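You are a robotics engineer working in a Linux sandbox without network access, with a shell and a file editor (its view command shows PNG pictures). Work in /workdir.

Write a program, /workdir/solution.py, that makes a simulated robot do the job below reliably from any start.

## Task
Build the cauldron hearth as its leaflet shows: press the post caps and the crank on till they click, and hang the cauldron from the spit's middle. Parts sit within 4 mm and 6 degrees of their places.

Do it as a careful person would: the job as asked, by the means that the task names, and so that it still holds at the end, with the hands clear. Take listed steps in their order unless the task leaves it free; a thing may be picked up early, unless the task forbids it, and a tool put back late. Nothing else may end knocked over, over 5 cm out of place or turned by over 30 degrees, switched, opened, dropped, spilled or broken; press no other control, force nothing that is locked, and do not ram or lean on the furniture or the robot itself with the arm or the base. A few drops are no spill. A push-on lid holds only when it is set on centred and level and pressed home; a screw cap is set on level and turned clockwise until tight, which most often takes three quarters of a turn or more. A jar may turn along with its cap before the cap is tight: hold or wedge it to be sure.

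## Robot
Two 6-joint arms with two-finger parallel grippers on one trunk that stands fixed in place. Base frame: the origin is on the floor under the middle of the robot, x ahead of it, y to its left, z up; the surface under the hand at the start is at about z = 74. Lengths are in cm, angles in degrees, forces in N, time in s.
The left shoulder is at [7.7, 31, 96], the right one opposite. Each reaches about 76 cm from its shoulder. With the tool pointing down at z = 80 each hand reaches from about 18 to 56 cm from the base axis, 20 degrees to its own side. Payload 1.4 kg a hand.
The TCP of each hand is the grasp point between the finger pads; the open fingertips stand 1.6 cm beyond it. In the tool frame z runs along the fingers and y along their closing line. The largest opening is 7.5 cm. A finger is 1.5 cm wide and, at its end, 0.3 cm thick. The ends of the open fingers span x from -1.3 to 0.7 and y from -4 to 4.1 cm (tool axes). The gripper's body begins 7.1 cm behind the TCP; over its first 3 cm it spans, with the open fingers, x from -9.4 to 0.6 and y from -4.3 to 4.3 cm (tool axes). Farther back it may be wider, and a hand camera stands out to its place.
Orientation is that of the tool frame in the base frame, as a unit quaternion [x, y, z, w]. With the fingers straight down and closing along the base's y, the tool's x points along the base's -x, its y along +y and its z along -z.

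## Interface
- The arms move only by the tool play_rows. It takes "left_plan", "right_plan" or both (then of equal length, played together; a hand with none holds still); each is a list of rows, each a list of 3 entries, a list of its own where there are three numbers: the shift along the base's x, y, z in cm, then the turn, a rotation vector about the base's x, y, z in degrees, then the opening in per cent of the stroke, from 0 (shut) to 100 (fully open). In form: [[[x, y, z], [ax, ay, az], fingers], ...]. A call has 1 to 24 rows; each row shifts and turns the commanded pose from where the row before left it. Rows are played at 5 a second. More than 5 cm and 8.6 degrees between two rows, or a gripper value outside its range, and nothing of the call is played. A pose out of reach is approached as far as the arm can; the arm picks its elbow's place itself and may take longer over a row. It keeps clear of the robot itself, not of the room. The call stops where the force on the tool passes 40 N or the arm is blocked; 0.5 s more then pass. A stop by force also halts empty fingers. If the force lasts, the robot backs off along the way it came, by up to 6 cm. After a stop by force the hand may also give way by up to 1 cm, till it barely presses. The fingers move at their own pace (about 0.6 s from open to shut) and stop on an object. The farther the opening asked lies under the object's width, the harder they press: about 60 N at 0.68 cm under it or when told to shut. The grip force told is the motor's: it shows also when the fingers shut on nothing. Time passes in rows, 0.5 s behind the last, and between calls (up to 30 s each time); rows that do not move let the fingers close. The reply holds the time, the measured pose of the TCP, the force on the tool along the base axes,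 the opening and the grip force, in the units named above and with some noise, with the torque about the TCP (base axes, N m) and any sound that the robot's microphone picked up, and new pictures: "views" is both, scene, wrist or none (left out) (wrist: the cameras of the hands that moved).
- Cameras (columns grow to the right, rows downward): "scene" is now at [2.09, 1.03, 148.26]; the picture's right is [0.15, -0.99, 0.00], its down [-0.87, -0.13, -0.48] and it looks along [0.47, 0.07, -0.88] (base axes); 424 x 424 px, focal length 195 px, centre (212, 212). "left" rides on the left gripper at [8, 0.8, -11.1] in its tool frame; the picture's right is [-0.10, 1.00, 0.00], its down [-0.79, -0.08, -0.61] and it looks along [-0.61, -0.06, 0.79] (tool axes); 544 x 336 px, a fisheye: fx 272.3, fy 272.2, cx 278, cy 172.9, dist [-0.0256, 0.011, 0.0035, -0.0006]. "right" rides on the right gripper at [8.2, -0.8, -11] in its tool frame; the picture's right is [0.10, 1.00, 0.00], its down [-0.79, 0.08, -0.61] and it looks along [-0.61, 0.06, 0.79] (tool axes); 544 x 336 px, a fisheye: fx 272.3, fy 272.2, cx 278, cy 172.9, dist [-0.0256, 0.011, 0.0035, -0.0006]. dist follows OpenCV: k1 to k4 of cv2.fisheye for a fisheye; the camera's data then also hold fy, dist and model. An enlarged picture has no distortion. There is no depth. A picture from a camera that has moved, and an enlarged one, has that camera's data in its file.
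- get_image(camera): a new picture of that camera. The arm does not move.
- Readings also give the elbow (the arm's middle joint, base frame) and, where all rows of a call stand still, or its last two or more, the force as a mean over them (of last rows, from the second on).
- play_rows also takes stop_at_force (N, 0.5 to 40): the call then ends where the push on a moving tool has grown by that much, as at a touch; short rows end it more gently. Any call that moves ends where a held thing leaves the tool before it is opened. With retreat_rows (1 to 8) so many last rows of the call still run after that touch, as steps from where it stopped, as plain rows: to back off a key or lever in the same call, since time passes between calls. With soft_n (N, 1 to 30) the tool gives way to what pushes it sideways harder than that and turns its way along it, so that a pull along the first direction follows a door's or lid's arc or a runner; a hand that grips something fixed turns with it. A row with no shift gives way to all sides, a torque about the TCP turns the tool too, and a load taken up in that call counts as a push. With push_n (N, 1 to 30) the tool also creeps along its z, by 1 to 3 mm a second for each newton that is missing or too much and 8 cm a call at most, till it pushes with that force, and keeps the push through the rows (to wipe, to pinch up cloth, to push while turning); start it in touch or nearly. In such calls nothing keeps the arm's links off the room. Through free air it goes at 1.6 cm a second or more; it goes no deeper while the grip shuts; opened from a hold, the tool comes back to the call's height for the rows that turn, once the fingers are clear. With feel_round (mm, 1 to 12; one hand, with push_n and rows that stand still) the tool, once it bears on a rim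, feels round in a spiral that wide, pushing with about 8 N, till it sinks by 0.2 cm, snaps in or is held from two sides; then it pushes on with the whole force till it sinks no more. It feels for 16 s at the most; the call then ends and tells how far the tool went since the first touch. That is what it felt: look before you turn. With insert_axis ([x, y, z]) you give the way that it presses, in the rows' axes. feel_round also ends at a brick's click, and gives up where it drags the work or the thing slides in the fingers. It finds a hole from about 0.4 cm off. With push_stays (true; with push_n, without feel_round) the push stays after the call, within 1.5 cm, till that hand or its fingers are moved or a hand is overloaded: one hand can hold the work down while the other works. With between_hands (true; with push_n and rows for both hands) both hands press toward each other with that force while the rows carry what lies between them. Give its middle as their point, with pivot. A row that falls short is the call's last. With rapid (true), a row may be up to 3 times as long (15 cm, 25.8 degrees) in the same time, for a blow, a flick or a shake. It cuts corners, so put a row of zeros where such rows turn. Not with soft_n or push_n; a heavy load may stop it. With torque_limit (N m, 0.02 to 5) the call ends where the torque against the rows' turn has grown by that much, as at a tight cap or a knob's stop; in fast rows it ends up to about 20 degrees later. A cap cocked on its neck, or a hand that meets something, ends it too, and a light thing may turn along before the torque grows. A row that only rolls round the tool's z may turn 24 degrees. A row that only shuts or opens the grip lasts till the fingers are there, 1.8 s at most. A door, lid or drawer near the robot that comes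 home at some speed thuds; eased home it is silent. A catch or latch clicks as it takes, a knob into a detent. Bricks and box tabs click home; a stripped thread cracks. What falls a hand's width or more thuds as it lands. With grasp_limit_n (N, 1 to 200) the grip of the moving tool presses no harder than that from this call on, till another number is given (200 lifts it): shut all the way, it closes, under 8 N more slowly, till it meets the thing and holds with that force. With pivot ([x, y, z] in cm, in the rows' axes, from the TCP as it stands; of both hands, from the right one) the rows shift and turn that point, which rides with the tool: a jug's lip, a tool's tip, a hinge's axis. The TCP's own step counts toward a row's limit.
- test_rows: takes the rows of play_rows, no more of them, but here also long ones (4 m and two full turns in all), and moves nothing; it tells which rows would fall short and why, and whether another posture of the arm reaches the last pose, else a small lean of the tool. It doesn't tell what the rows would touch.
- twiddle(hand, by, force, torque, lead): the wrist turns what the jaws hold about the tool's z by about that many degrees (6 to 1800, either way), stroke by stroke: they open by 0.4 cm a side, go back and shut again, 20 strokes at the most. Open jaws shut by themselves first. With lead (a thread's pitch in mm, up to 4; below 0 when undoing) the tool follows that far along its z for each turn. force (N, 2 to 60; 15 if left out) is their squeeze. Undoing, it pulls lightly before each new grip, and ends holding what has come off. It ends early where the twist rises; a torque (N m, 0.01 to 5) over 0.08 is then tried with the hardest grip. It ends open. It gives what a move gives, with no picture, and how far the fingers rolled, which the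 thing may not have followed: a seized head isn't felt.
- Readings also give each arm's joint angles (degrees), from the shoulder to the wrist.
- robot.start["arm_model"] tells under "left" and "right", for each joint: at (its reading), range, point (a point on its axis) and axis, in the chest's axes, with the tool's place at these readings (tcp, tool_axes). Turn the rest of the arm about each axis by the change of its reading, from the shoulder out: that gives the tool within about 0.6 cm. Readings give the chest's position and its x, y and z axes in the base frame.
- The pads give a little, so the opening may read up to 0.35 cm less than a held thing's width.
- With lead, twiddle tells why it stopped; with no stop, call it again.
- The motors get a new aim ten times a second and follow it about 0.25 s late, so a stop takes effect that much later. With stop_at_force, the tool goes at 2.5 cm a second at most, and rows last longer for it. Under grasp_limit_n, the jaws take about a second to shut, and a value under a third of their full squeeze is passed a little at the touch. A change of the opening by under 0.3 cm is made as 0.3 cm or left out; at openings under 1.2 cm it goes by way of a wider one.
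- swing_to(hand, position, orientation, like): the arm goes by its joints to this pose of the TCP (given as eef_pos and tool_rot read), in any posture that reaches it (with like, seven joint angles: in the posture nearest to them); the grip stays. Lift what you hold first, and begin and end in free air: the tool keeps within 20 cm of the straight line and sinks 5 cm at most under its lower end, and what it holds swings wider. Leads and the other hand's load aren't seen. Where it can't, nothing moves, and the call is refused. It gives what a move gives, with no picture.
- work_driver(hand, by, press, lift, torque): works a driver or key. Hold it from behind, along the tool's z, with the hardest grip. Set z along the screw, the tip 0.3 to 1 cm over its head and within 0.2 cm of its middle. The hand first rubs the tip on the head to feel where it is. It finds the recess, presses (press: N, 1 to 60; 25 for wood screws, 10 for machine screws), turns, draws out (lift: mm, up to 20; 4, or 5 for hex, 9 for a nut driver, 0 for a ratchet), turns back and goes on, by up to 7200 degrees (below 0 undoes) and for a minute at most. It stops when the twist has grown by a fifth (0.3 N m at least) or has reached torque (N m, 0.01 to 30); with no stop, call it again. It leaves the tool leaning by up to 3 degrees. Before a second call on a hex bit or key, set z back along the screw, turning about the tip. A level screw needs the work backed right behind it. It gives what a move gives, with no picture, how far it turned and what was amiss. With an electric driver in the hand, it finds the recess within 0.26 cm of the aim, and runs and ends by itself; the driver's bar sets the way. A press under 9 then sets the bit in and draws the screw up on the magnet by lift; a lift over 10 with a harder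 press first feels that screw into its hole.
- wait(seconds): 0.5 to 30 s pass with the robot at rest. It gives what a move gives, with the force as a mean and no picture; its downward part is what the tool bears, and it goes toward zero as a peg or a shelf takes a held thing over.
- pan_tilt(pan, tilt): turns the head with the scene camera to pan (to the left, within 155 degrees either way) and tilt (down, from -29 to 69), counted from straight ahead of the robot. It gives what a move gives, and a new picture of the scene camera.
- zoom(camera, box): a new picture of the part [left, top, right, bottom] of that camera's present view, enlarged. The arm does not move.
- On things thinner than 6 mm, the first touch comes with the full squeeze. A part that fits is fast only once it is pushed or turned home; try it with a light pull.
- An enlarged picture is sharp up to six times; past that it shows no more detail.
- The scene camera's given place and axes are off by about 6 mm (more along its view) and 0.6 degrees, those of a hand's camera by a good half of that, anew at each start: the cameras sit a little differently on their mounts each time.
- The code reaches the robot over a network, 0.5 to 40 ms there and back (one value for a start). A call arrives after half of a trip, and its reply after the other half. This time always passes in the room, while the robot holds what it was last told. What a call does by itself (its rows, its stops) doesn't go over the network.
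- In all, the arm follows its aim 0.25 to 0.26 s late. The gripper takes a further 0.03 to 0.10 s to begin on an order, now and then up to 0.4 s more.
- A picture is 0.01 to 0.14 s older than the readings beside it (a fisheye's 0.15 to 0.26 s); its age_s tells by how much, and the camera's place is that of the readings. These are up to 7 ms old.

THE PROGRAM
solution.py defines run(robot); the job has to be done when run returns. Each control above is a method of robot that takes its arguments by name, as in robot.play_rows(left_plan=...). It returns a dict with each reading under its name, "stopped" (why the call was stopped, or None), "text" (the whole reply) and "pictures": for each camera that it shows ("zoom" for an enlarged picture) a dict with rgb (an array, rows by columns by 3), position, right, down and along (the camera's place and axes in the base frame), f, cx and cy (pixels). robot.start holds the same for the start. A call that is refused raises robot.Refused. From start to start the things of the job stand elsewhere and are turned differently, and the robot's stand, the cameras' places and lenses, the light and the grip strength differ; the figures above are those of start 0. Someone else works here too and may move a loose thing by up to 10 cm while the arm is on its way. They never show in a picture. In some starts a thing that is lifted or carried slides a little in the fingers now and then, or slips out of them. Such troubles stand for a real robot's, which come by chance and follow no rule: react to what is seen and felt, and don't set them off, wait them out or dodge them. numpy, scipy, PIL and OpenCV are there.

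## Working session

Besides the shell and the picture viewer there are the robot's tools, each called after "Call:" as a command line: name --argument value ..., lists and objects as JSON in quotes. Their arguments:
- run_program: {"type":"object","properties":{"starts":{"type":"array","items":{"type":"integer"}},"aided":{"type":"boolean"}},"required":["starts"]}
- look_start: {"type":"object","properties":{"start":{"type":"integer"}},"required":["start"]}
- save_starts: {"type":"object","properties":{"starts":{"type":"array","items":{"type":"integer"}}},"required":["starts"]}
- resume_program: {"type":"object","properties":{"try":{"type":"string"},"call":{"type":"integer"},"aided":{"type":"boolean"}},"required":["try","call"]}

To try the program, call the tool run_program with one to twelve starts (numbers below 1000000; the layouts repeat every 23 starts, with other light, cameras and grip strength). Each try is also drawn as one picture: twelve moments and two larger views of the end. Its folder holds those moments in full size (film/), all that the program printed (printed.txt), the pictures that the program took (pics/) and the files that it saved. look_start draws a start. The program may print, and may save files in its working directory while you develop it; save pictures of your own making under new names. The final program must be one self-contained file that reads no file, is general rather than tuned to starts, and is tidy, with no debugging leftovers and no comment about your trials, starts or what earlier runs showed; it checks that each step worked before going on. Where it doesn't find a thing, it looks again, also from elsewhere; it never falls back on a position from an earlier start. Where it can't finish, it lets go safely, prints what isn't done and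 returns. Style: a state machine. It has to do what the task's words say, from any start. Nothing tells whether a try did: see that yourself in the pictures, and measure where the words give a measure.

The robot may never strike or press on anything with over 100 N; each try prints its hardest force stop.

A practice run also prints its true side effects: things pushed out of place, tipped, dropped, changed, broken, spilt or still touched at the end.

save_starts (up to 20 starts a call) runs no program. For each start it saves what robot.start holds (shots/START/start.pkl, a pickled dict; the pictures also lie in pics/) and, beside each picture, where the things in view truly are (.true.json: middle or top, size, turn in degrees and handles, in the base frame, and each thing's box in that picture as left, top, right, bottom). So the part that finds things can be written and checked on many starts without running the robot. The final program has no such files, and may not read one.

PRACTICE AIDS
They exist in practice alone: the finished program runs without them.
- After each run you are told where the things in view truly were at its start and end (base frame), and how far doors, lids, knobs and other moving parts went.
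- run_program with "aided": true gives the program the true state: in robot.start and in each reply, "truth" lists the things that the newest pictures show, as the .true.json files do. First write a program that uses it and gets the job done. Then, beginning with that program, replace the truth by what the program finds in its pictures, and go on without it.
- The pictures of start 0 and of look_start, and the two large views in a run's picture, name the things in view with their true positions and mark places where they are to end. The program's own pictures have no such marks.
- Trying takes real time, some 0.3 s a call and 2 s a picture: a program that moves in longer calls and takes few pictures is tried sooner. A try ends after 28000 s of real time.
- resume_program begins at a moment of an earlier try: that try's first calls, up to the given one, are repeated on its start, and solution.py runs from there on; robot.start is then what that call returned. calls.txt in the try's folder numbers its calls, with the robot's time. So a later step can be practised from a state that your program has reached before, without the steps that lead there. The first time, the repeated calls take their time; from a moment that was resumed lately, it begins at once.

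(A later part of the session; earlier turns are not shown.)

```bash
cd /workdir; cat src/60_arm.py; cat lab/dev.py; cat lab/ed.py; cat lab/why.py; cat lab/d.py
```

```text
# ---------------------------------------------------------------- the arms

class Setback(Exception):
    """A step went wrong; the job takes stock and tries again."""


def camera_pose(picture):
    axes = np.c_[picture["right"], picture["down"], picture["along"]]
    return pose(Rotation.from_matrix(axes).as_matrix(), picture["position"])


# Where a camera looks, in the tool frame, to see past the fingers; and the ways the hand may be turned for it.
PAST_FINGERS = unit((-0.33, 0, 0.94))
GLANCES = np.array([aim(yaw, pitch, roll) for yaw in range(-140, 141, 20) for pitch in range(-15, 61, 15)
                    for roll in range(-30, 31, 15)])

# How far a part may slide in the fingers from one look to the next.
SLIDE = spread((0.1, 0.03, 0.1), (0.6, 1.5, 0.6))
# The share of what the last look told about the hand that the next one has to confirm.
FORGETTING = 0.35


class Arm:
    """One arm: where its hand truly is, what it has been told, and what it holds."""

    def __init__(self, robot, world, name):
        self.robot, self.world, self.name = robot, world, name
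        self.side = 1 if name == "left" else -1
        self.chain = Chain(self.side)
        self.lens = {key: robot.start["pictures"][name][key] for key in ("f", "cx", "cy")}
        self.frame_size = np.array(np.shape(robot.start["pictures"][name]["rgb"])[1::-1])
        self.command = self.tool(robot.start)
        mount = inverse(self.command) @ camera_pose(robot.start["pictures"][name])
        self.calibration = Calibration(self.chain, mount)
        self.bias, self.opening = pose(), STROKE
        self.sag, self.heading = np.zeros((2, 6))
        self.effort, self.contact = np.zeros((2, 3))
        self.held = self.other = self.grip = None
        self.read(robot.start)
        self.goal = self.q

    def tool(self, reply):
        return pose(Rotation.from_quat(reply[self.name + "_tool_rot"]).as_matrix(), reply[self.name + "_eef_pos"])

    def read(self, reply):
        self.reading, self.width = self.tool(reply), reply[self.name + "_width"]
        self.force = np.array(reply.get(self.name + "_mean force", reply[self.name + "_ft_force"]))
        self.q = self.chain.inverse(self.reading)
        self.hand = Frame(self.bias @ self.calibration.truth(self.q))
        if self.held:
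            self.held.parent = self.hand

    def is_empty(self):
        """Whether the fingers have shut farther than what they were to grip would let them."""
        return self.width < max(self.grip[0] - 0.6, 0.15)

    def holds_well(self):
        """Whether the held part is as thick as the fingers stand open, some way in from the edges of their pads."""
        x, y, z = carry(self.held.local, self.held.shape.dots).T
        y = y[(z < 1.45) & (x < 0.55) & (x > z - 2)]
        return len(y) > 0 and np.ptp(y) > self.width - 0.25

    def dots(self):
        links, sizes = arm_balls(self.chain, self.q[None])
        return ball_dots(np.r_[links[0], hand_centres(self.hand.T[None], self.width)[0]], np.r_[sizes, BALLS[:, 3]])

    def load(self):
        return carry(self.held.local, self.held.shape.dots[::6]) if self.held else None

    def aloft(self, T):
        """How high above the ground the hand and its load are in each of a stack of poses."""
        points = np.concatenate([hand_centres(T, self.width + LEAVE_SLACK), carry(T, self.load())], 1)
        return (points[..., 2] - self.world.level(points) - np.r_[BALLS[:, 3], 0 * self.load()[:, 0]]).min(1)

    def screens(self, margin):
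        half = self.width / 2 + 0.1
        return [Frame(shift(0, y, 0), self.hand, shape, margin) for y, shape in zip((half, -half, 0), PIECES)]

    # -- moving

    def play(self, commands, rest=2, **options):
        """Play commanded poses and some rows at rest."""
        rows, percent = [], float(np.clip(100 * self.opening / STROKE, 0, 100))
        for T in list(commands) + [None] * rest:
            x = np.zeros(6) if T is None else twist(T, self.command)
            self.command = nudge(self.command, x)
            n = int(max(np.linalg.norm(x[:3]) / 4.8, np.degrees(np.linalg.norm(x[3:])) / 8.3)) + 1
            rows += [[(x[:3] / n).tolist(), np.degrees(x[3:] / n).tolist(), percent]] * n
        for chunk in np.array_split(np.arange(len(rows)), (len(rows) + 23) // 24):
            reply = self.robot.play_rows(**{self.name + "_plan": [rows[i] for i in chunk]}, **options)
            self.read(reply)
            self.world.clicked |= "snap" in reply["text"] or "click" in reply["text"]
            if reply["stopped"] or "out of reach" in reply["text"]:
                self.start_afresh()
                raise Setback(reply["stopped"] or f"the {self.name} arm fell short")

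    def start_afresh(self):
        """The robot has dropped part of what it was told: go on from where the arm is."""
        self.command, self.goal, self.effort = self.chain.forward(self.q + self.sag), self.q, np.zeros(3)

    def lags(self, cm):
        return max(np.divide(gap(self.chain.forward(self.goal), self.reading), (1, 2.5))) > cm

    def at_ease(self):
        """Learn each joint's sag from how it has followed its command, now that nothing touches the hand.

        More than a joint can sag means that the robot's command differs from the one on record."""
        if self.lags(1):
            self.play([], 5)
        if self.lags(2):
            self.start_afresh()
        sag = self.sag + 0.6 * (self.goal - self.q)
        self.sag = np.clip(sag, -0.8, 0.8)
        self.command = nudge(self.command, twist(*self.chain.forward(self.q + [self.sag, sag])))
        self.goal, self.effort = self.q, np.zeros(3)

    def order(self, q, torques=0.0):
        """The command that takes the joints on to a posture, against their friction, if nothing is in the way."""
        if leeway(q) < -3:
            self.goal = self.q
            raise Setback("a pose is out of reach")
        self.heading = np.clip(self.heading + (q - self.goal) / 0.15, -1, 1)
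        self.goal = q
        return self.chain.forward(q + self.sag + self.heading * DRAG + torques * GIVE)

    def line(self, poses, step):
        """Commands along straight lines through true poses."""
        commands = []
        for T in poses:
            start = self.bias @ self.calibration.truth(self.goal)
            x = twist(T, start)
            n = int(max(np.linalg.norm(x[:3]), np.degrees(np.linalg.norm(x[3:])) / 2.5) / step) + 1
            way = np.array([nudge(start, x * k / n) for k in range(1, n + 1)])
            commands += map(self.order, self.calibration.posture(inverse(self.bias) @ way))
        return commands

    def glide(self, *poses, step=1.0, **options):
        """Move straight through free air."""
        self.play(self.line(poses, step), 3, **options)
        self.at_ease()

    def lead(self, poses, **options):
        """Glide so that the held part goes through some poses."""
        self.glide(*[T @ inverse(self.held.local) for T in poses], **options)

    def settle(self, T, point=(0, 0, 0), within=0.06, way=np.zeros(3), **options):
        """Glide to a pose, and again till a point of the tool is close enough to its place; less so along a way."""
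        for allowance in (1, 1, 1, 1.3, 1.6, 2, 2.4, 2.8):
            self.glide(T, step=0.6, **options)
            miss = carry(self.hand.T, point) - carry(T, point)
            if np.linalg.norm(miss - 0.7 * way * (miss @ way)) < within * allowance:
                break

    def bear(self, point, *stages):
        """Work in touch. Each stage is a pose to aim at, the force with which a point of the tool
        is to bear on what it meets there, and the rows to take for it."""
        commands, start, effort = [], self.bias @ self.calibration.truth(self.goal), self.effort
        for T, force, rows in stages:
            for k in np.arange(1, rows + 1) / rows:
                q = self.calibration.posture(inverse(self.bias) @ nudge(start, k * twist(T, start)))
                commands.append(self.order(q, self.chain.torques(q, carry(T, point), (1 - k) * effort + k * force)))
            start, effort = T, force * np.ones(3)
        self.effort, self.contact = effort, point
        self.play(commands, 3)

    def relax(self, by=np.inf):
        """Stay, and bear so many newtons less on whatever the hand meets."""
        force = np.linalg.norm(self.effort)
        self.bear(self.contact, (self.hand.T, unit(self.effort) * max(force - by, 0), 1 + int(min(force, by) / 4)))

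    def travel(self, T, margin=2.0):
        """Go to a pose round whatever is in the way."""
        goal, space = self.calibration.posture(T), Space(self, floor=self.world.headroom())
        path = None
        for room in (margin, margin / 2) if leeway(goal) > -1 else ():
            path = space.route(goal, room) if path is None else path
        if path is None:
            raise Setback("no way leads there")
        self.bias = pose()
        self.play([self.order(q) for q in path])
        self.at_ease()

    def park(self, margin=2.5):
        T = pose(aim(20 * self.side), (26, 42 * self.side, 101))
        if gap(T, self.hand.T)[0] > 4:
            self.travel(T, margin)

    def open(self, width, **options):
        self.opening = min(width, STROKE)
        self.play([], 4, **options)

    # -- looking

    def look(self, point, radius):
        """An enlarged picture of what lies within a radius of a point."""
        camera = Frame(self.calibration.mount, self.hand)
        x, y, z = d = carry(inverse(camera.T), point)
        f, off_axis = self.lens["f"], max(np.hypot(x, y), 1e-6)
        centre = np.array([self.lens["cx"], self.lens["cy"]]) + f * np.arctan2(off_axis, z) * d[:2] / off_axis
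        half = int(np.clip(f * np.arctan2(radius, np.linalg.norm(d)), 50, 160))
        left, top = np.clip(centre, half, self.frame_size - half).astype(int) - half
        box = [int(v) for v in (left, top, left + 2 * half, top + 2 * half)]
        picture = self.robot.zoom(camera=self.name, box=box)["pictures"]["zoom"]
        view = View(self.name, picture, camera, self.screens(0.1) + self.other.screens(0.4))
        view.doubt = self.calibration.doubt(self.q)
        return view

    def viewpoints(self, point, distances, margin, but=()):
        """Poses from which the camera sees a point, the camera's places, and what speaks against each."""
        eye = self.calibration.mount[:3, 3]
        T = np.vstack([pose(GLANCES, point - GLANCES @ (eye + d * PAST_FINGERS)) for d in distances])
        space, eyes = Space(self, alone=True, floor=self.world.headroom()), carry(T, eye)
        cost = space.cost(T, self.width, margin, self.load())
        live = np.isfinite(cost)
        cost[live] += 12 * Space(self, but, alone=True).screened(eyes[live], point, 1.5)
        cost[live] += np.abs(self.calibration.posture(T[live]) - self.q).max(1) / 100
        return T, eyes, cost + np.repeat(distances, len(GLANCES)) / 4

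    def refine(self, views, parts):
        """Fit the hand and some parts to views just taken; gives the support of the slab and of each part."""
        view, things, bodies = views[0], self.world.things(), [self.world.slab] + parts
        self.hand.T = nudge(self.hand.T, FORGETTING * twist(self.calibration.truth(self.q), self.hand.T))
        free = [Free(self.hand, view.doubt)] + [Free(part, part.doubt) for part in parts]
        fits = []
        for shifted in (bodies, parts, []):
            farthest = 0
            for body, variable in zip(bodies, free):
                variable.reset()
                edges = Edges(view, body, things)
                if body in shifted and len(edges) > 25:
                    pixels = best_shift([edges], 0.5 * edges.scale())
                    take_shift([edges], pixels, variable)
                    farthest = max(farthest, np.linalg.norm(pixels))
            edges = fit([(v, body) for body in bodies for v in views], free, things, (12, 8, 5, 3, 3))
            backing = [support([e for e in edges if e.body is body]) for body in bodies]
            worth = sum(backing) + backing[1] - 0.002 * sum(variable.surprise() for variable in free)
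            fits.append((worth, backing, [(variable.frame.local, variable.covariance) for variable in free]))
            if farthest < 6:
                break
        _, backing, ((self.hand.local, _), *found) = max(fits, key=lambda f: f[0])
        self.bias = self.hand.T @ inverse(self.calibration.truth(self.q))
        for part, (part.local, covariance) in zip(parts, found):
            part.doubt = covariance + (about(SLIDE, part.local[:3, 3]) if part is self.held else spread(0.05, 0.3))
        return backing

    def refit(self, views, part, guesses, doubt):
        """Fit a part from each of several guesses at its pose and keep the best; gives its support.

        A pose counts less if little of the part would show in it, or if it is turned far from the first guess."""
        things, fits = self.world.things(), []
        for part.T in guesses:
            free = Free(part, doubt)
            edges = [Edges(views[-1], part, things)]
            take_shift(edges, best_shift(edges, 27), free)
            edges = fit([(view, part) for view in views], [free], things, (12, 8, 5, 3), 150)
            fits.append((support(edges), sum(len(e) * e.step for e in edges), gap(part.T, guesses[0])[1],
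                         part.local, free.covariance + spread(0.1, 1)))
        enough = max(f[1] for f in fits) / 2 + 1
        backing, _, _, part.local, part.doubt = max(fits, key=lambda f: f[0] * min(f[1] / enough, 1) - f[2] / 2500)
        return backing

    def regain(self, views, before):
        """Find the held part again after it has slid or swung far in the fingers; gives its support."""
        pad, down = shift(0, 0, 0.7), unit(-self.hand.T[2, :3] * (1, 0, 1))
        moves = [(degrees, outward * EZ) for degrees in (0, 7, -7, *range(15, 350, 15)) for outward in (0, 0.7)]
        moves += [(degrees, drop * down) for degrees in (0, 10, -10) for drop in (0.6, 1.2, 1.8, 2.4)]
        guesses = [self.hand.T @ pad @ pose(turn(EY, degrees), move) @ inverse(pad) @ before for degrees, move in moves]
        return self.refit(views, self.held, guesses, about(spread((0.4, 0.05, 0.4), (3, 6, 3)), before[:3, 3]))

    def measure(self, views, parts, guesses=()):
        """Settle where some parts are, and the hand that sees them; tells whether the first of them is there."""
        part, before = parts[0], parts[0].local
        if len(guesses) > 1:
            self.refit(views, part, guesses, part.doubt)
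        backing = self.refine(views, parts)[1]
        if backing < 0.63 and part is self.held:
            backing = self.regain(views, before)
        for seated in parts:
            if seated.seat:
                seated.seat.rest(seated)
        part.backing, part.sure = backing, backing > 0.45
        if not part.sure:
            part.local = before
        elif not part.seat:
            return not self.world.flips(part, views[-1:])
        return part.sure

    def sees(self, parts, point=None, guesses=()):
        """Look at a part, and at a point if that is away from it; tells whether it is about where it is thought to be."""
        part = parts[0]
        views = [self.look(part.middle, part.shape.radius + 1.5)]
        if point is not None and np.linalg.norm(point - part.middle) + part.shape.radius > 5:
            views.insert(0, self.look(point, 3.5))
        return self.measure(views, parts, guesses)

    def sight(self, parts, point=None, guesses=()):
        if not self.sees(parts, point, guesses):
            raise Setback(f"the {parts[0].kind.name} isn't where it was")

    def calibrate(self):
        """Look at the slab from many postures and learn how the readings differ from the truth."""
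        slab, calibration = self.world.slab, self.calibration
        for attempt in range(16):
            known = len(calibration.views)
            if known == 10:
                break
            margin = 5.0 if known < 2 else 3.0
            T, eyes, cost = self.viewpoints(slab.T[:3, 3], [self.world.rng.uniform(22, 28) + 3 * (known < 2)], margin)
            cost[(eyes - slab.T[:3, 3])[:, 2] < 15] = np.inf
            choice = self.world.rng.permutation(np.flatnonzero(cost < cost.min() + (0.3 if known < 2 else 2.5)))[:60]
            postures = calibration.posture(T[choice])
            news = [calibration.novelty(q) - np.abs(q - self.q).max() / 150 for q in postures]
            self.travel(T[choice[np.argmax(news)]], margin - 1)
            backing, camera, covariance = self.world.find_camera(self.look(slab.T[:3, 3], 12), known < 4)
            if backing > 0.75:
                calibration.learn(self.q, camera, covariance / 2)
                self.hand = Frame(calibration.truth(self.q))
        return len(calibration.views) > 5




# ================= development wrapper (not part of the final program)
import pickle,time,os,traceback,sys
from PIL import Image
np.set_printoptions(precision=2,suppress=True,linewidth=190)
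NAME={'flame':'flame light','ring':'fire ring','toadstool':'little toadstool','pumpkin':'little pumpkin','cap':'post cap','cauldron':'hook cauldron','log':'fire log','post':'forked post','spit':'spit bar','big gear':'big spit gear','little gear':'little spit gear','crank':'spit crank'}
class D: n=0;arm=None;truth={};log=[];job=None;pics=0;verbose=1;t0=time.time();state='';ctx='';maps=0
def say(*a,v=1):
    line=' '.join(' '.join(('%.2f'%x if isinstance(x,float) else str(x)) for x in a).replace('[ ','[').replace(' ]',']').split())
    open('full.txt','a').write('%d %s\n'%(D.n,line))
    if v<=D.verbose: __import__('builtins').print(D.n,line)
def print(*a): say(*a,v=0)
class Proxy:
    def __init__(s,r): s._r=r;s.start=r.start;s.Refused=r.Refused
    def __getattr__(s,name):
        def f(**kw):
            r=getattr(s._r,name)(**kw);D.n+=1
            if 'truth' in r: D.truth=r['truth']
            if name=='play_rows':
                extra=[l for l in r['text'].split('\n') if not l.startswith(('left_','right_','chest','head','time','truth','stops so far')) and 'joints allow' not in l]
                if extra: say('  >',' | '.join(extra)[:260],v=2)
            return r
        return f
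def true_of(part):
    t=[t for t in D.truth if t['name']==NAME[part.kind.name]]
    return min(t,key=lambda t:np.linalg.norm(t['centre']-part.middle)) if t else None
def vs_truth(part):
    t=true_of(part)
    if not t: return ''
    w=D.job.world;tilt=angle(part.T[:3,2],EZ)
    e=part.middle+D.off-t['centre'];a=D.job.arm if part.parent is not w.slab else D.arm;r=part.middle-(a.hand.T@a.calibration.mount)[:3,3] if a else EZ
    return 'e %s tilt %.1f/%s ray %.1f%%'%(e,tilt,t['tilt'],100*(e@r)/(r@r))
D.off=np.zeros(3)
def draw(view,edges,size=400):
    k=size/max(view.rgb.shape[:2]);im=cv2.resize((255*(view.rgb/255.)**.8).astype(np.uint8),None,fx=k,fy=k,interpolation=cv2.INTER_AREA)
    for e in edges:
        if e.view is view and len(e):
            good=np.abs(e.miss())<1.5 if hasattr(e,'found') else np.ones(len(e),bool)
            for p,g in zip(e.pixels[::2],good[::2]): cv2.circle(im,tuple(np.round(((p+.5)*k-.5)*16).astype(int)),12,(0,255,255) if g else (255,0,255),-1,cv2.LINE_AA,4)
    cv2.putText(im,'%d %s'%(D.n,D.state),(4,14),0,.45,(255,255,0));return im
def snap(views,bodies):
    os.makedirs('dbg',exist_ok=True)
    for i,v in enumerate(views):
        E=[Edges(v,b,D.job.world.things()) for b in bodies]
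        for e in E:
            if len(e): e.measure(3)
        Image.fromarray(draw(v,E)).save('dbg/%04d_%d.jpg'%(D.n,i),quality=88)
def wrap(cls,name):
    def deco(f):
        old=getattr(cls,name);setattr(cls,name,lambda s,*a,**k:f(old,s,*a,**k))
    return deco
@wrap(Arm,'refine')
def _(old,s,views,parts,*a,**k):
    os.makedirs('see',exist_ok=True);V=[]
    for m in views: v=View.__new__(View);v.__dict__=dict(m.__dict__,tone=None);v.__dict__.pop('light',0);V.append(v)
    if D.truth: dump('see/%04d.pkl'%D.n,(s,V,parts,true_of(parts[0]),D.off,D.state))
    D.arm=s;h,l=s.hand.T.copy(),[p.local.copy() for p in parts];r=old(s,views,parts,*a,**k);snap(views,[s.world.slab]+parts)
    x=twist(parts[0].local,l[0]);j=D.job
    say('  see',parts[0].kind.name,np.array(r),'h %.2f'%gap(s.hand.T,h)[0],'p %.2f %.1f'%gap(parts[0].local,l[0]),vs_truth(parts[0]),v=2);return r
@wrap(Arm,'read')
def _(old,s,r):
    old(s,r);j=D.job
    D.log.append((D.n,s.name,D.state,s.q,s.command,s.force,np.array(r[s.name+'_torque']),s.width))
    if j and D.state=='press' and s is not j.arm: say('   other',twist(s.hand.T,j.anchor)[:3],'F',s.force.round(1),v=3)
    if j and j.part is not None and s.held is j.part and D.state in('insert','push','press','swing','release','hang','roll_aside'):
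        T=j.part.kind.nearest(j.seat.T,j.part.T);x=twist(j.part.T@shift(j.seat.tip),T@shift(j.seat.tip))
        say('   at',x[:3],np.degrees(x[3:]).round(1),'F',s.force.round(1),'w',s.width,v=3)
@wrap(Calibration,'learn')
def _(old,s,q,c,cov):
    x=twist(c,s.truth(q)@s.mount);old(s,q,c,cov);say('  cal',q.round(),x[:3],np.degrees(x[3:]),v=3)
def dump(name,obj):
    class P(pickle.Pickler):
        def persistent_id(s,o):
            if isinstance(o,Proxy) or getattr(o,'__name__','')=='f': return ('robot',)
            if isinstance(o,Kind): return ('kind',o.name)
            for k in D.job.world.kinds.values():
                if o is k.shape: return ('shape',k.name)
            if isinstance(o,type) and o.__name__ in globals() and globals()[o.__name__] is o and o.__module__==Frame.__module__: return ('class',o.__name__)
    with open(name,'wb') as f: P(f).dump(obj)
def load(name,robot,K):
    class U(pickle.Unpickler):
        def persistent_load(s,i): return robot if i[0]=='robot' else K[i[1]] if i[0]=='kind' else K[i[1]].shape if i[0]=='shape' else globals()[i[1]]
    return U(open(name,'rb')).load()
@wrap(Finder,'inspect')
def _(old,s,part):
    D.keep=[];r=old(s,part);say('inspect',part.kind.name,r,np.array(D.last),part.middle.round(1),vs_truth(part),v=2);return r
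@wrap(World,'locate')
def _(old,s,part,maps,spot,*a,**k):
    r=D.last=old(s,part,maps,spot,*a,**k)
    if len(maps)>1:
        snap([m.view for m in maps],[part]);os.makedirs('loc',exist_ok=True);V=[]
        for m in maps: v=View.__new__(View);v.__dict__=dict(m.view.__dict__,tone=None);v.__dict__.pop('light',0);V.append(v)
        dump('loc/%04d.pkl'%D.n,(s,part,V,spot,true_of(part),D.off))
    else: say('  guess',part.kind.name,np.array(r),part.middle.round(1),v=3)
    return r
@wrap(Seat,'miss')
def _(old,s,part):
    D.miss=old(s,part)
    if D.state=='check': say('  miss',np.array(D.miss),v=2)
    return D.miss
_plan=plan_pick
def plan_pick(arms,part,seat,*more):
    r=_plan(arms,part,seat,*more)
    if r: a,k,t=r;G=part.kind.grips;say('plan',part.kind.name,a.name,'w',G.widths[k],'pad',carry(G.poses[k,0],(0,0,.9)).round(1),'z',(part.T@G.poses[k,t])[:3,2].round(1),'off',G.stand_offs[k],v=2)
    return r
def run(robot):
    px=Proxy(robot);D.verbose=CFG.get('v',1)
    if CFG.get('resume'):
        job,name,D.n,D.off=load(CFG['resume'],px,make_kinds());job.__dict__.pop('recover',0);job.__dict__.pop('report',0);job.__dict__.pop('give_up',0);state=getattr(job,CFG.get('state',name))
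        fresh=make_seats(job.world)
        for a,b in zip(job.seats,fresh):
            b.part,b.turn,b.clicked=a.part,a.turn,a.clicked
            if a.part: a.part.seat=b
            if job.seat is a: job.seat=b
        job.seats=fresh
        for b in fresh:
            if b.part: b.rest(b.part)
        for k,v in dict(anchor=None,tries=0).items(): job.__dict__.setdefault(k,v)
        job.finder.surveyed=True;job.finder.__dict__.setdefault('in_vain',[])
        for p in job.world.parts: p.__dict__.setdefault('origin',p.local);p.__dict__.setdefault('backing',1.0)
        for a in job.arms: a.__dict__.setdefault('grip',None);a.__dict__.setdefault('contact',np.zeros(3))
        job.world.__dict__.setdefault('clicked',False)
    else: job=Job(px);state=job.survey
    D.job=job;os.makedirs('ck',exist_ok=True)
    if 'only' in CFG: job.seats=[s for i,s in enumerate(job.seats) if i in CFG['only']]
    if 'prep' in CFG: state=CFG['prep'](job,state) or state
    def traced(state):
        def f():
            D.state=state.__name__;t=time.time()
            if D.state in CFG.get('stop',()): return None
            if D.state in('choose','inspect','carry','insert','hang','push','recover'): dump('ck/%04d_%s.pkl'%(D.n,D.state),(job,D.state,D.n,D.off))
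            nxt=state()
            if D.state=='survey' and D.truth:
                t0=[t for t in D.truth if t['name']=='spit crank']
                if t0: D.off=np.r_[np.array(t0[0]['centre'][:2])+(1.1,21)-job.world.slab.T[:2,3],0]
            if D.state=='check' and job.part.seat:
                t=true_of(job.part);say('placed',job.part.kind.name,'miss',np.array(D.miss),'true off',(np.array(t['centre'])-D.off-carry(job.seat.T,job.part.shape.centre)).round(1) if t else '','%ds'%(time.time()-D.t0),v=2)
            else: say('-',D.state,'%.0fs'%(time.time()-t),v=2)
            return traced(nxt) if nxt else None
        return f
    job.recover=traced(job.recover)
    job.give_up=traced(job.give_up)
    try: job.run(traced(state))
    except Exception: print(traceback.format_exc()[-1200:])
    pickle.dump(D.log,open('log.pkl','wb'));say('end','%ds'%(time.time()-D.t0))
def sub(fn,a,b,c=1):
    fn=[f for f in __import__('glob').glob('/workdir/src/*.py') if fn in f][0] if '/' not in fn else fn
    s=open(fn).read();assert a in s,(fn,a);open(fn,'w').write(s.replace(a,b,c))
def cut(fn,a,b,new):
    fn=[f for f in __import__('glob').glob('/workdir/src/*.py') if fn in f][0] if '/' not in fn else fn
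    s=open(fn).read();i=s.index(a);j=s.index(b,i) if b else len(s);open(fn,'w').write(s[:i]+new+s[j:])
exec(open('/workdir/lab/d.py').read())
def ck(run,n,st='choose'):
    f=[f for f in sorted(glob.glob(f'/workdir/runs/{run}/ck/*_{st}.pkl')) if int(f.split('/')[-1][:4])<=n][-1]
    job=load(f,None,K)[0];return job
def why(job,part=None,seat=None):
    part=part or job.part;seat=seat or job.seat;G=part.kind.grips
    print(part.kind.name,part.middle,'axis',part.T[:3,2],'grips',G.poses.shape[:2])
    for a in job.arms:
        sp=Space(a,[part],alone=True,lenient=True);H=(part.T@G.poses).reshape(-1,4,4);w=np.repeat(G.widths,G.poses.shape[1]);q=a.calibration.posture(H)
        r=leeway(q)>0.5;b=r.copy();b[r]=off_body(a.chain,q[r],w[r]+1.4)>0.1
        room=np.full(len(H),-9.);room[b]=sp.rooms(H[b],q[b],w[b]+1.4,2).min(0)
        lift=[shift(0,0,h)@part.T for h in (0,1.5,3)];c=G.costs(sp,lift,TAKE_SLACK);pl=seat.costs(G,sp)[0]
        print(a.name,'reach',r.sum(),'body',b.sum(),'room',(room>-.2).sum(),'best room',room.max(),'picks',np.isfinite(c).sum(),c.min(),'places',np.isfinite(pl).sum(),'both',np.isfinite(c.min(1)+pl).sum())
exec(open('/workdir/lab/v.py').read())
import os;os.chdir('/tmp')
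_src=open('/workdir/lab/dev.py').read()
exec(_src[:_src.index('def wrap(')].replace('def draw(','def ddraw(').replace('(draw(v,E))','(ddraw(v,E))'))
exec(_src[_src.index('def load(name'):_src.index("@wrap(Finder,'inspect')")])
K=make_kinds()
def retone(V):
    for v in V: v.tone=np.log(cv2.GaussianBlur(v.rgb.astype(np.float32),(0,0),0.8)+14)@TINTS.T
    return V
def over(views,bodies,world,size=400):
    out=[]
    for v in views:
        E=[Edges(v,b,world.things()) for b in bodies]
        for e in E:
            if len(e): e.measure(3)
        out.append(ddraw(v,E,size))
    return out
import json
def mosaic(run,first=0):
    F=sorted(glob.glob(run+'/pics/*zoom.png'),key=lambda f:int(f.split('/')[-1].split('_')[0]))[first:first+6]
    c=json.load(open(F[0][:-3]+'json'));I=[np.array(Image.open(f).convert('RGB')) for f in F]
    c['rgb']=np.vstack([np.hstack(I[:3]),np.hstack(I[3:])]);return View('scene',c,Frame(camera_pose(c)))
def truth0(layout): return json.load(open(f'/workdir/shots/{layout}/pics/000_scene.true.json'))['things']
def pic(run,call):
    Z=[int(l.split()[0]) for l in open(run+'/calls.txt') if l.strip().endswith('zoom')]
    f=sorted(glob.glob(run+'/pics/*zoom.png'),key=lambda f:int(f.split('/')[-1].split('_')[0]))[Z.index(call)]
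    c=json.load(open(f[:-3]+'json'));c['rgb']=np.array(Image.open(f).convert('RGB'));return c
def hview(run,call,arm):
    v=View(arm.name,pic(run,call),Frame(arm.calibration.mount,arm.hand),arm.screens(0.1)+arm.other.screens(0.4));v.doubt=arm.calibration.doubt(arm.q);return v
def see(run,n):
    arm,V,parts,t,off,st=load('/workdir/runs/%s/see/%04d.pkl'%(run,n),None,K);return arm,retone(V),parts,t,off
```

```bash
cd /workdir; sed -n '/^7[0-9][0-9] /p' runs/040_start144/full.txt | grep -v '   at\|  >' | cut -c1-170 | head -70; ls runs/040_start144/loc | tail -20 | tr '\n' ' '; grep -n "cauldron" src/30_kit.py
```

```text
700 see cauldron [0.94 0.83] h 0.02 p 0.01 0.1 e [0.33 -0.17 0.02] tilt 0.1/0 ray 0.6%
705 - pick 22s
706 see cauldron [0.88 0.83] h 0.08 p 0.01 0.3 e [0.3 -0.13 0.01] tilt 0.9/1 ray 0.6%
708 - carry 12s
709 at [-4.59 0.05 4.66] [0.3 0.3 0.1] F [0.6 -0.3 -0.2] w 0.33
711 see cauldron [0.93 0.82 0.63] h 0.02 p 0.02 0.1 e [0.04 0.05 -0.05] tilt 0.6/0 ray 0.4%
712 at [-4.36 -0. 1.88] [-0.2 -0.2 0.2] F [0.2 -0.4 -0.] w 0.33
714 see cauldron [0.91 0.81 0.73] h 0.11 p 0.01 0.1 e [-0.01 0.08 0.02] tilt 0.4/0 ray -0.2%
715 at [-2.16 0.06 1.4] [0. -0.2 0.] F [-0.7 0.5 -0.6] w 0.33
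717 see cauldron [0.93 0.81 0.71] h 0.03 p 0.01 0.0 e [0.01 0.05 -0.02] tilt 0.2/0 ray 0.1%
718 at [-0.86 0.03 1.55] [-0.2 -0.2 0.2] F [-1.8 0.6 -1.1] w 0.33
720 see cauldron [0.94 0.82 0.82] h 0.04 p 0.01 0.1 e [0. 0. 0.] tilt 0.2/0 ray -0.0%
721 at [-0.3 -0. 1.38] [0. 0.1 -0.] F [-0.7 0.6 -0.] w 0.33
723 see cauldron [0.86 0.82 0.82] h 0.16 p 0.02 0.1 e [0.12 -0.03 -0.2] tilt 0.2/0 ray 1.4%
724 at [-0.04 0.02 1.16] [-0. 0. 0.] F [-2.3 1.2 -0.4] w 0.33
726 see cauldron [0.84 0.83 0.6] h 0.03 p 0.01 0.0 e [0.12 -0.04 -0.22] tilt 0.3/0 ray 1.5%
727 at [-0.06 0.01 1.12] [0. -0.1 0.1] F [-1.3 0.8 0.1] w 0.33
727 - hang 24s
728 at [-0.05 0.01 1.12] [0. -0.1 0.1] F [-1.4 0.6 0.3] w 0.33
730 - release 4s
731 see cauldron [0.91 0.44 0.75] h 0.22 p 0.20 0.5 e [0.33 -0.1 0.34] tilt 2.1/11 ray -0.3%
733 see cauldron [0.91 0.33 0.88] h 0.12 p 0.15 1.1 e [0.47 0.03 0.26] tilt 0.6/11 ray -0.1%
735 see cauldron [0.93 0.36 0.77] h 0.04 p 0.11 1.1 e [0.31 -0.38 0.36] tilt 2.2/11 ray -1.2%
735 setback: the cauldron doesn't sit right
737 see post [0.93 0.97] h 0.15 p 0.02 0.3 e [0.15 0.01 0.01] tilt 0.2/0 ray 0.5%
739 see post [0.92 0.98] h 0.12 p 0.03 0.8 e [-0.13 -0.02 -0.01] tilt 0.1/0 ray -0.3%
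739 - recover 5s
745 inspect cauldron False [0.3 0.17] [46. 1.4 79.] e [0.31 0.54 -6.41] tilt 108.2/11 ray 16.7%
752 guess cauldron [0.31 0.44] [44.3 1.5 79.3]
752 guess cauldron [0.23 0.32] [39.4 0.5 80.1]
752 guess cauldron [0. 0.] [39.4 0.5 80.1]
752 guess cauldron [0.31 0.46] [37.1 6.3 80.6]
752 guess cauldron [0.3 0.5] [47.7 0.8 82.1]
759 inspect cauldron False [0.28 0.24] [47.9 -0.3 81.8] e [2.25 -1.15 -3.61] tilt 47.0/11 ray 15.2%
763 inspect cauldron False [-0.15 0.24] [37.1 6.7 81.5] e [-8.6 5.78 -3.94] tilt 158.5/11 ray -14.4%
770 inspect cauldron False [0.15 0.18] [43.9 1.3 82.1] e [-1.8 0.39 -3.28] tilt 0.9/11 ray -0.3%
780 guess cauldron [0.51 0.45] [47.6 4. 82.1]
780 guess cauldron [0.2 0.27] [43.4 -2.8 79.6]
780 guess cauldron [0. 0.] [43.4 -2.8 79.6]
780 guess cauldron [0.34 0.25] [45.2 -0.6 79.3]
780 guess cauldron [0. 0.] [45.2 -0.6 79.3]
785 inspect cauldron False [0.04 0.18] [45.2 2.1 82.2] e [-0.52 1.26 -3.25] tilt 1.5/11 ray 1.0%
787 guess cauldron [0.23 0.25] [42.3 -2.2 79.4]
787 guess cauldron [0.16 0.25] [42.5 -11.5 78.9]
790 guess cauldron [0.5 0.55] [47.4 -2.2 82.2]
790 guess cauldron [0.35 0.25] [42.7 3. 79.4]
790 guess cauldron [0.34 0.28] [44.4 1.2 78.9]
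790 guess cauldron [0.08 0.3] [38.7 -7.6 82.1]
790 guess cauldron [0.08 0.24] [39.3 -6.4 82.1]
798 inspect cauldron False [0.27 0.19] [45.4 -0.1 82.1] e [-0.31 -1.03 -3.31] tilt 0.8/11 ray 7.8%
1292.pkl 1310.pkl 1313.pkl 1317.pkl 1319.pkl 1334.pkl 1336.pkl 1347.pkl 1362.pkl 1374.pkl 1389.pkl 1409.pkl 1413.pkl 1416.pkl 1422.pkl 1424.pkl 1445.pkl 1453.pkl 1457.pkl 1470.pkl 115:def cauldron_shape():
219:        Kind("cauldron", cauldron_shape(), "brew black", alone,
```

```bash
cd /workdir; cat src/30_kit.py
```

```text
# ---------------------------------------------------------------- the kit

# Heights below the slab's top, and the lower edge of the forks above it.
BOARD_Z, TABLE_Z, HOLE_DEPTH, RECESS_DEPTH = -2.2, -3.1, 1.6, 0.6
POST_LENGTH, FORK_DEPTH, CAP_DEPTH = 16.2, 2.0, 0.92
SPIT_HEIGHT, HOOK_HEIGHT = 13.0, 9.2
RECESS, TOADSTOOL_HOLE, PUMPKIN_HOLE = (2.8, 0.0), (-4.8, -3.0), (-4.4, -9.0)
SOCKETS, WOODPILE = ((2.8, 7.5), (2.8, -7.5)), (-4.4, 6.55)
BOARD_EDGES, TABLE_FRONT = ((-18, 12), (-33, 33)), -23.3
ALONG_Y = turn(EX, -90)
# How far along the pads a part may be held, and the drawback of each.
PADS = ((0.4, 0.0), (0.9, 0.4), (1.25, 2.0))


def slab_shape():
    marks = mark(circle(1.88, 0, 12, RECESS))
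    for hole in (TOADSTOOL_HOLE, PUMPKIN_HOLE):
        marks += mark(circle(0.54, 0, 12, hole))
    for socket in SOCKETS:
        marks += mark(rectangle(2.06, 1.26, 0, socket))
    holes = [(RECESS, 2.1), (TOADSTOOL_HOLE, 0.8), (PUMPKIN_HOLE, 0.8)] + [(s, 1.4) for s in SOCKETS]
    joints = [((x, y, 0), (x, y + 1, 0)) for x in (4.44, 2.22, 0, -2.22, -6.58) for y in np.arange(-11.5, 11)]
    rows = (7.5, 6.6, 4.4, 2.2, 0, -2.2, -4.4, -6.6, -7.5)
    for i, (far, near) in enumerate(zip(rows, rows[1:])):
        joints += [((far - 0.2, y, 0), (near + 0.2, y, 0)) for y in np.arange(-9 - 1.5 * (i % 2), 11, 3)]
    for joint in joints:
        if all(np.hypot(p[0] - x, p[1] - y) > r for p in joint for (x, y), r in holes):
            marks += mark(joint, kind=JOINT, closed=False)
    pins = [rod((x, y, 0), (x, y, 2.4), 0.2, "black", 8) for x in (-2.78, -6.02) for y in (8.25, 4.85)]
    return Shape([box((-7.5, 7.5), (-12, 12), (BOARD_Z, 0), "slab")] + pins, marks)


def holder_shapes():
    """The stands and cradles on the board, and the brackets round the slab."""
    blocks = [(7.8, 30, 3.2, 2.4, 1.5), (7.8, 24.2, 2.4, 3.2, 1.5), (7, -18.4, 4.7, 1.9, 1.0),
              (7, -23.9, 6.2, 1.9, 1.0), (-13.3, -17.5, 2.1, 2.1, 1.2), (-12.8, -24, 2.1, 2.1, 1.2),
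              (0.4, -30, 1.0, 2.0, 1.7), (-6.6, -30, 1.0, 2.0, 1.7)]
    blocks += [(7 * i, 11.5 * j, 2.4, 2.4, 1.0) for i in (1, -1) for j in (1, -1)]
    return [Shape([prism(rectangle(a, b, 0, (x, y)), (BOARD_Z, BOARD_Z + h), "holder")]) for x, y, a, b, h in blocks]


def bevelled(x, y, z, bevel, colour, centre=(0, 0)):
    """A block whose upper edges are chamfered."""
    layers = [(x, y, z[0]), (x, y, z[1] - bevel), (x - 2 * bevel, y - 2 * bevel, z[1])]
    return Solid(np.vstack([rectangle(*layer, centre) for layer in layers]), colour)


def flame_shape():
    return Shape([lathe([(1.7, 0), (1.785, 0.085), (1.785, 1.83), (1.635, 1.98)], "white", n=32),
                  lathe([(0.28, 1.98), (0.47, 2.53), (0.28, 3.3), (0, 3.8)], "orange", n=12)])


def ring_shape():
    profile = [(0.63, 0), (1, 0.44), (1, 1.08), (0.6, 1.36)]
    stone = np.vstack([circle(r, z, 12) for r, z in profile]) * (0.5, 0.62, 1) + (2.42, 0, 0)
    base = band([(r, z) for r in (1.92, 2.58) for z in (0, 0.67)], "grey")
    return Shape([Solid(stone @ R.T, "grey") for R in spins(30)] + base)


def log_shape():
    return Shape([lathe([(0.6, -2.7), (0.7, -2.6), (0.7, 2.6), (0.6, 2.7)], "bark")])


def toadstool_shape():
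    return Shape([lathe([(0.5, 0), (0.5, 3.55)], "white"),
                  lathe([(1.36, 3.55), (1.36, 3.94), (1.07, 4.55), (0.51, 4.91), (0, 4.96)], "red")])


def pumpkin_shape():
    profile = [(0, 1.75), (1.23, 1.75), (1.41, 1.93), (1.695, 2.43), (1.685, 3.28), (1.335, 3.86), (0.92, 3.95), (0, 3.95)]
    swell = np.array([[0.9], [0.97], [1], [0.97], [0.9]])
    lobe = np.vstack([circle(r, 0, 32)[:5] * swell + z * EZ for r, z in profile])
    return Shape([lathe([(0.5, 0), (0.5, 1.75)], "holder"), lathe([(0.21, 3.95), (0.21, 4.69)], "black", n=8)]
                 + [Solid(lobe @ R.T, "orange") for R in spins(45)])


def post_shape():
    fork = (POST_LENGTH - FORK_DEPTH, POST_LENGTH)
    prongs = [bevelled(0.55, 1.2, fork, 0.13, "wood", (x, 0)) for x in (0.725, -0.725)]
    return Shape([box((-1, 1), (-0.6, 0.6), (0, fork[0]), "wood")] + prongs)


def cap_shape():
    return Shape([bevelled(2.8, 2.0, (0, 1.34), 0.19, "brass"), ball(0.44, 0.44, (0, 0, 1.8), "brass")],
                 mark(rectangle(2.04, 1.24, 0), -EZ))


def spit_shape():
    """z runs from the middle toward the knob."""
    collars = [(6.42, 0.62, 0.36, 0.25), (-6.42, 0.62, 0.36, 0.25), (0.7, 0.68, 0.31, 0.11),
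               (-0.7, 0.68, 0.31, 0.11), (-8.55, 0.62, 0.27, 0.13)]
    solids = [lathe([(0.28, -11.6), (0.4, -11.45), (0.4, 8.8)], "steel", n=16),
              lathe([(0.4, 8.8), (0.8, 9.12), (0.8, 10.31), (0.5, 10.62)], "steel")]
    return Shape(solids + [lathe([(0.4, z - foot), (r, z - top), (r, z + top), (0.4, z + foot)], "steel", n=16)
                           for z, r, foot, top in collars])


def gear_shape(tip, teeth, colour):
    """The hub and the toothed rim; the spokes are left out."""
    faces, root, window = (-0.395, 0.395), tip - 0.25, tip - 0.74
    tooth = [(root - 0.03, -0.18), (root - 0.03, 0.18), (tip, -0.075), (tip, 0.075)]
    solids = band([(r, z) for r in (window, root) for z in faces], colour, teeth)
    solids += [lathe([(0.75, z) for z in faces], colour, n=20)]
    solids += [prism(tooth, faces, colour, pose(turn(EZ, 360 * (i + 0.5) / teeth))) for i in range(teeth)]
    return Shape(solids, [m for z in faces for m in mark(circle(0.44, z, 16), np.sign(z) * EZ)])


def crank_shape():
    """z leaves the socket's mouth, x runs along the arm."""
    handle = [(0.58, -4.0), (0.79, -3.8), (0.79, -1.73), (0.62, -1.58)]
    return Shape([lathe([(0.8, -1.58), (0.8, 0)], "black"), box((0, 2.92), (-0.47, 0.47), (-1.58, -1.1), "black"),
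                  lathe(handle, "red", shift(2.82, 0, 0))], mark(circle(0.42, 0, 16)))


def cauldron_shape():
    """The bail spans y, the hook opens toward x."""
    belly = [(1.77, 0), (2.3, 0.5), (2.73, 1.27), (2.82, 2.1), (2.65, 3.01), (2.19, 3.93)]
    rim = [(2.05, 3.93), (2.19, 3.93), (2.49, 4.26), (2.49, 4.49), (2.05, 4.49)]
    half = [(2.6, 4.19), (2.26, 5.49), (1.31, 6.45), (0, 6.8)]
    hook = [(0, 6.8), (-0.71, 7.88), (-0.73, 9.06), (-0.55, 9.57), (-0.11, 9.82), (0.38, 9.72), (0.65, 9.35), (0.88, 8.71)]
    lines = [[(0, side * y, z) for y, z in half] for side in (1, -1)] + [[(x, 0, z) for x, z in hook]]
    wires = [rod(a, b, 0.2, "black", 8) for line in lines for a, b in zip(line, line[1:])]
    return Shape([lathe(belly, "black"), lathe([(2.05, 3.93), (2.05, 4.16)], "brew")] + band(rim, "black") + wires,
                 mark(circle(2.02, 4.17)))


def spins(step, axis=EZ):
    return [turn(axis, a) for a in np.arange(0, 360, step)]


class Kind:
    """One sort of part.

    keys are the colours to look for; twins are the turns that leave it looking the same; rests are the
    directions that point up when it lies still; pinches are (point, closing line, width, drawback);
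    phases are the turns about z that only its finer features tell apart, and flip is a half turn of that sort."""

    def __init__(self, name, shape, keys, twins, rests, pinches, phases=(), flip=None):
        self.name, self.shape, self.keys, self.phases, self.flip = name, shape, keys.split(), phases, flip
        self.twins = np.array(twins)
        self.round = len(twins) > 2
        self.rests = unit(rests)
        self.ups = np.concatenate([self.rests @ R.T for R in self.twins])
        self.stands = self.rests[0, 2] > 0.9 and self.twins[:, 2, 2].min() > 0
        self.skin = Skin(shape)
        self.height = np.ptp(shape.points @ self.rests.T, axis=0).max()
        self.pinches = pinches

    @cached_property
    def grips(self):
        return self.grips_at(self.pinches)

    def grips_at(self, pinches):
        rolls = pose(np.array(spins(10, EY)))
        grips = [(pose(turn_onto(EY, line), point) @ roll @ shift(0, 0, -pad), width, drawback + shallow)
                 for point, line, width, drawback in pinches for pad, shallow in PADS for roll in rolls]
        return Grips(self, *map(np.array, zip(*grips))).workable()

    def spun(self, T):
        """Pose T, and for a round part the turns of it that its finer features may call for."""
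        return [T] + [T @ pose(turn(EZ, a)) for a in self.phases if self.round]

    def way_up(self, R):
        """Which of the rests each of these turns is nearest to."""
        return (R[:, 2] @ self.ups.T).argmax(1) % len(self.rests)

    def nearest(self, T, like):
        """The twin of pose T that is turned most like another pose."""
        R = T[:3, :3] @ self.twins
        R = R[(R * like[:3, :3]).sum((1, 2)).argmax()]
        return pose(turn_onto(like[:3, 2], R[:, 2]) @ like[:3, :3] if self.round else R, T[:3, 3])

    def apart(self, A, B):
        """How far (cm) two poses differ, once twins are allowed for."""
        marks = self.shape.centre + self.shape.radius / 2 * np.vstack([np.eye(3), -np.eye(3)])
        return float(np.linalg.norm(carry(self.nearest(B, A), marks) - carry(A, marks), axis=1).max())


def make_kinds():
    whirl, half_turns, alone = spins(15), spins(180), [np.eye(3)]
    both_ways = whirl + [turn(EX, 180) @ R for R in whirl]
    sides = [EX, -EX, EY, -EY]

    def across(z, width, drawback=0.0, lines=(EY,), x=0.0):
        return [((x, 0, z), line, width, drawback) for line in lines]

    def end_for_end(z):
        return pose(turn(EX, 180), 2 * z * EZ)

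    def gear(name, tip, teeth, colour):
        width = 2 * tip - 0.16
        return Kind(name, gear_shape(tip, teeth, colour), colour, both_ways, [EZ, EY],
                    across(0, width) + across(0.4, width, 0.5), np.arange(1, 4) * 90 / teeth)

    all_round = [R @ EY for R in spins(30)]
    kinds = [
        Kind("flame", flame_shape(), "white", whirl, [EZ, EX, (1, 0, -0.97)],
             across(1.2, 3.55) + across(1.5, 3.55, 0.5) + across(2.95, 0.9, 4)),
        Kind("ring", ring_shape(), "grey", whirl, [EZ, -EZ],
             across(0.7, 5.75) + across(0.95, 5.75, 0.5) + across(0.75, 1.0, 4, [EX], 2.43), (8, 15, 22)),
        Kind("log", log_shape(), "bark", both_ways, [EX], across(0, 5.4, 0, [EZ]) + across(0, 1.4)),
        Kind("toadstool", toadstool_shape(), "red", whirl, [EZ, (1, 0, 0.24)],
             across(3.72, 2.72) + across(2.6, 1.0, 1.5)),
        Kind("pumpkin", pumpkin_shape(), "orange", whirl, [EZ, (1, 0, 0.5), EX, (1, 0, -0.6), (1, 0, -1.35)],
             across(2.95, 3.35) + across(0.7, 1.0, 2), (11, 22, 34)),
        Kind("post", post_shape(), "wood", half_turns, sides,
             [p for z in np.arange(4, 14.1, 2) for p in across(z, 1.2, z / 3 - 1) + across(z, 2.0, z / 3 - 1, [EX])],
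             flip=end_for_end(POST_LENGTH / 2)),
        Kind("spit", spit_shape(), "steel", whirl, [(1, 0, -0.01)],
             [p for z in (-3.6, -2.2, 2.2, 3.6) for p in across(z, 0.8, abs(z - 1.5) / 4)], flip=end_for_end(-0.5)),
        Kind("cap", cap_shape(), "brass", half_turns,
             [EZ] + sides + [(0, 1, -0.68), (0, -1, -0.68), (1, 0, -1.05), (-1, 0, -1.05)],
             across(0.7, 2.8, 0, [EX]) + across(0.7, 2.0) + across(1.0, 2.0, 0.5) + across(1.0, 2.8, 0.5, [EX])
             + across(1.85, 0.86, 6, all_round[:6]), flip=end_for_end(0.65)),
        gear("big gear", 2.595, 28, "brass"),
        gear("little gear", 1.795, 20, "copper"),
        Kind("crank", crank_shape(), "red", alone, [EY, -EY, (0.7, 0, 1), (0.4, 0, -1)],
             across(-0.55, 1.6, 0, all_round) + across(-2.8, 1.6, 1, all_round, 2.82)),
        Kind("cauldron", cauldron_shape(), "brew black", alone,
             [EZ, (1, 0, -0.3), (-1, 0, -0.3), (0, 1, -0.36), (0, -1, -0.36)],
             across(2.1, 5.62, 0, all_round) + across(4.35, 4.96, 1, all_round)
             + [p for x, z in ((-0.66, 9.32), (-0.55, 9.57), (-0.33, 9.7)) for p in across(z, 0.38, 0, (EY, -EY), x)],
             range(20, 360, 20), pose(turn(EZ, 180)))]
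    return {kind.name: kind for kind in kinds}
```

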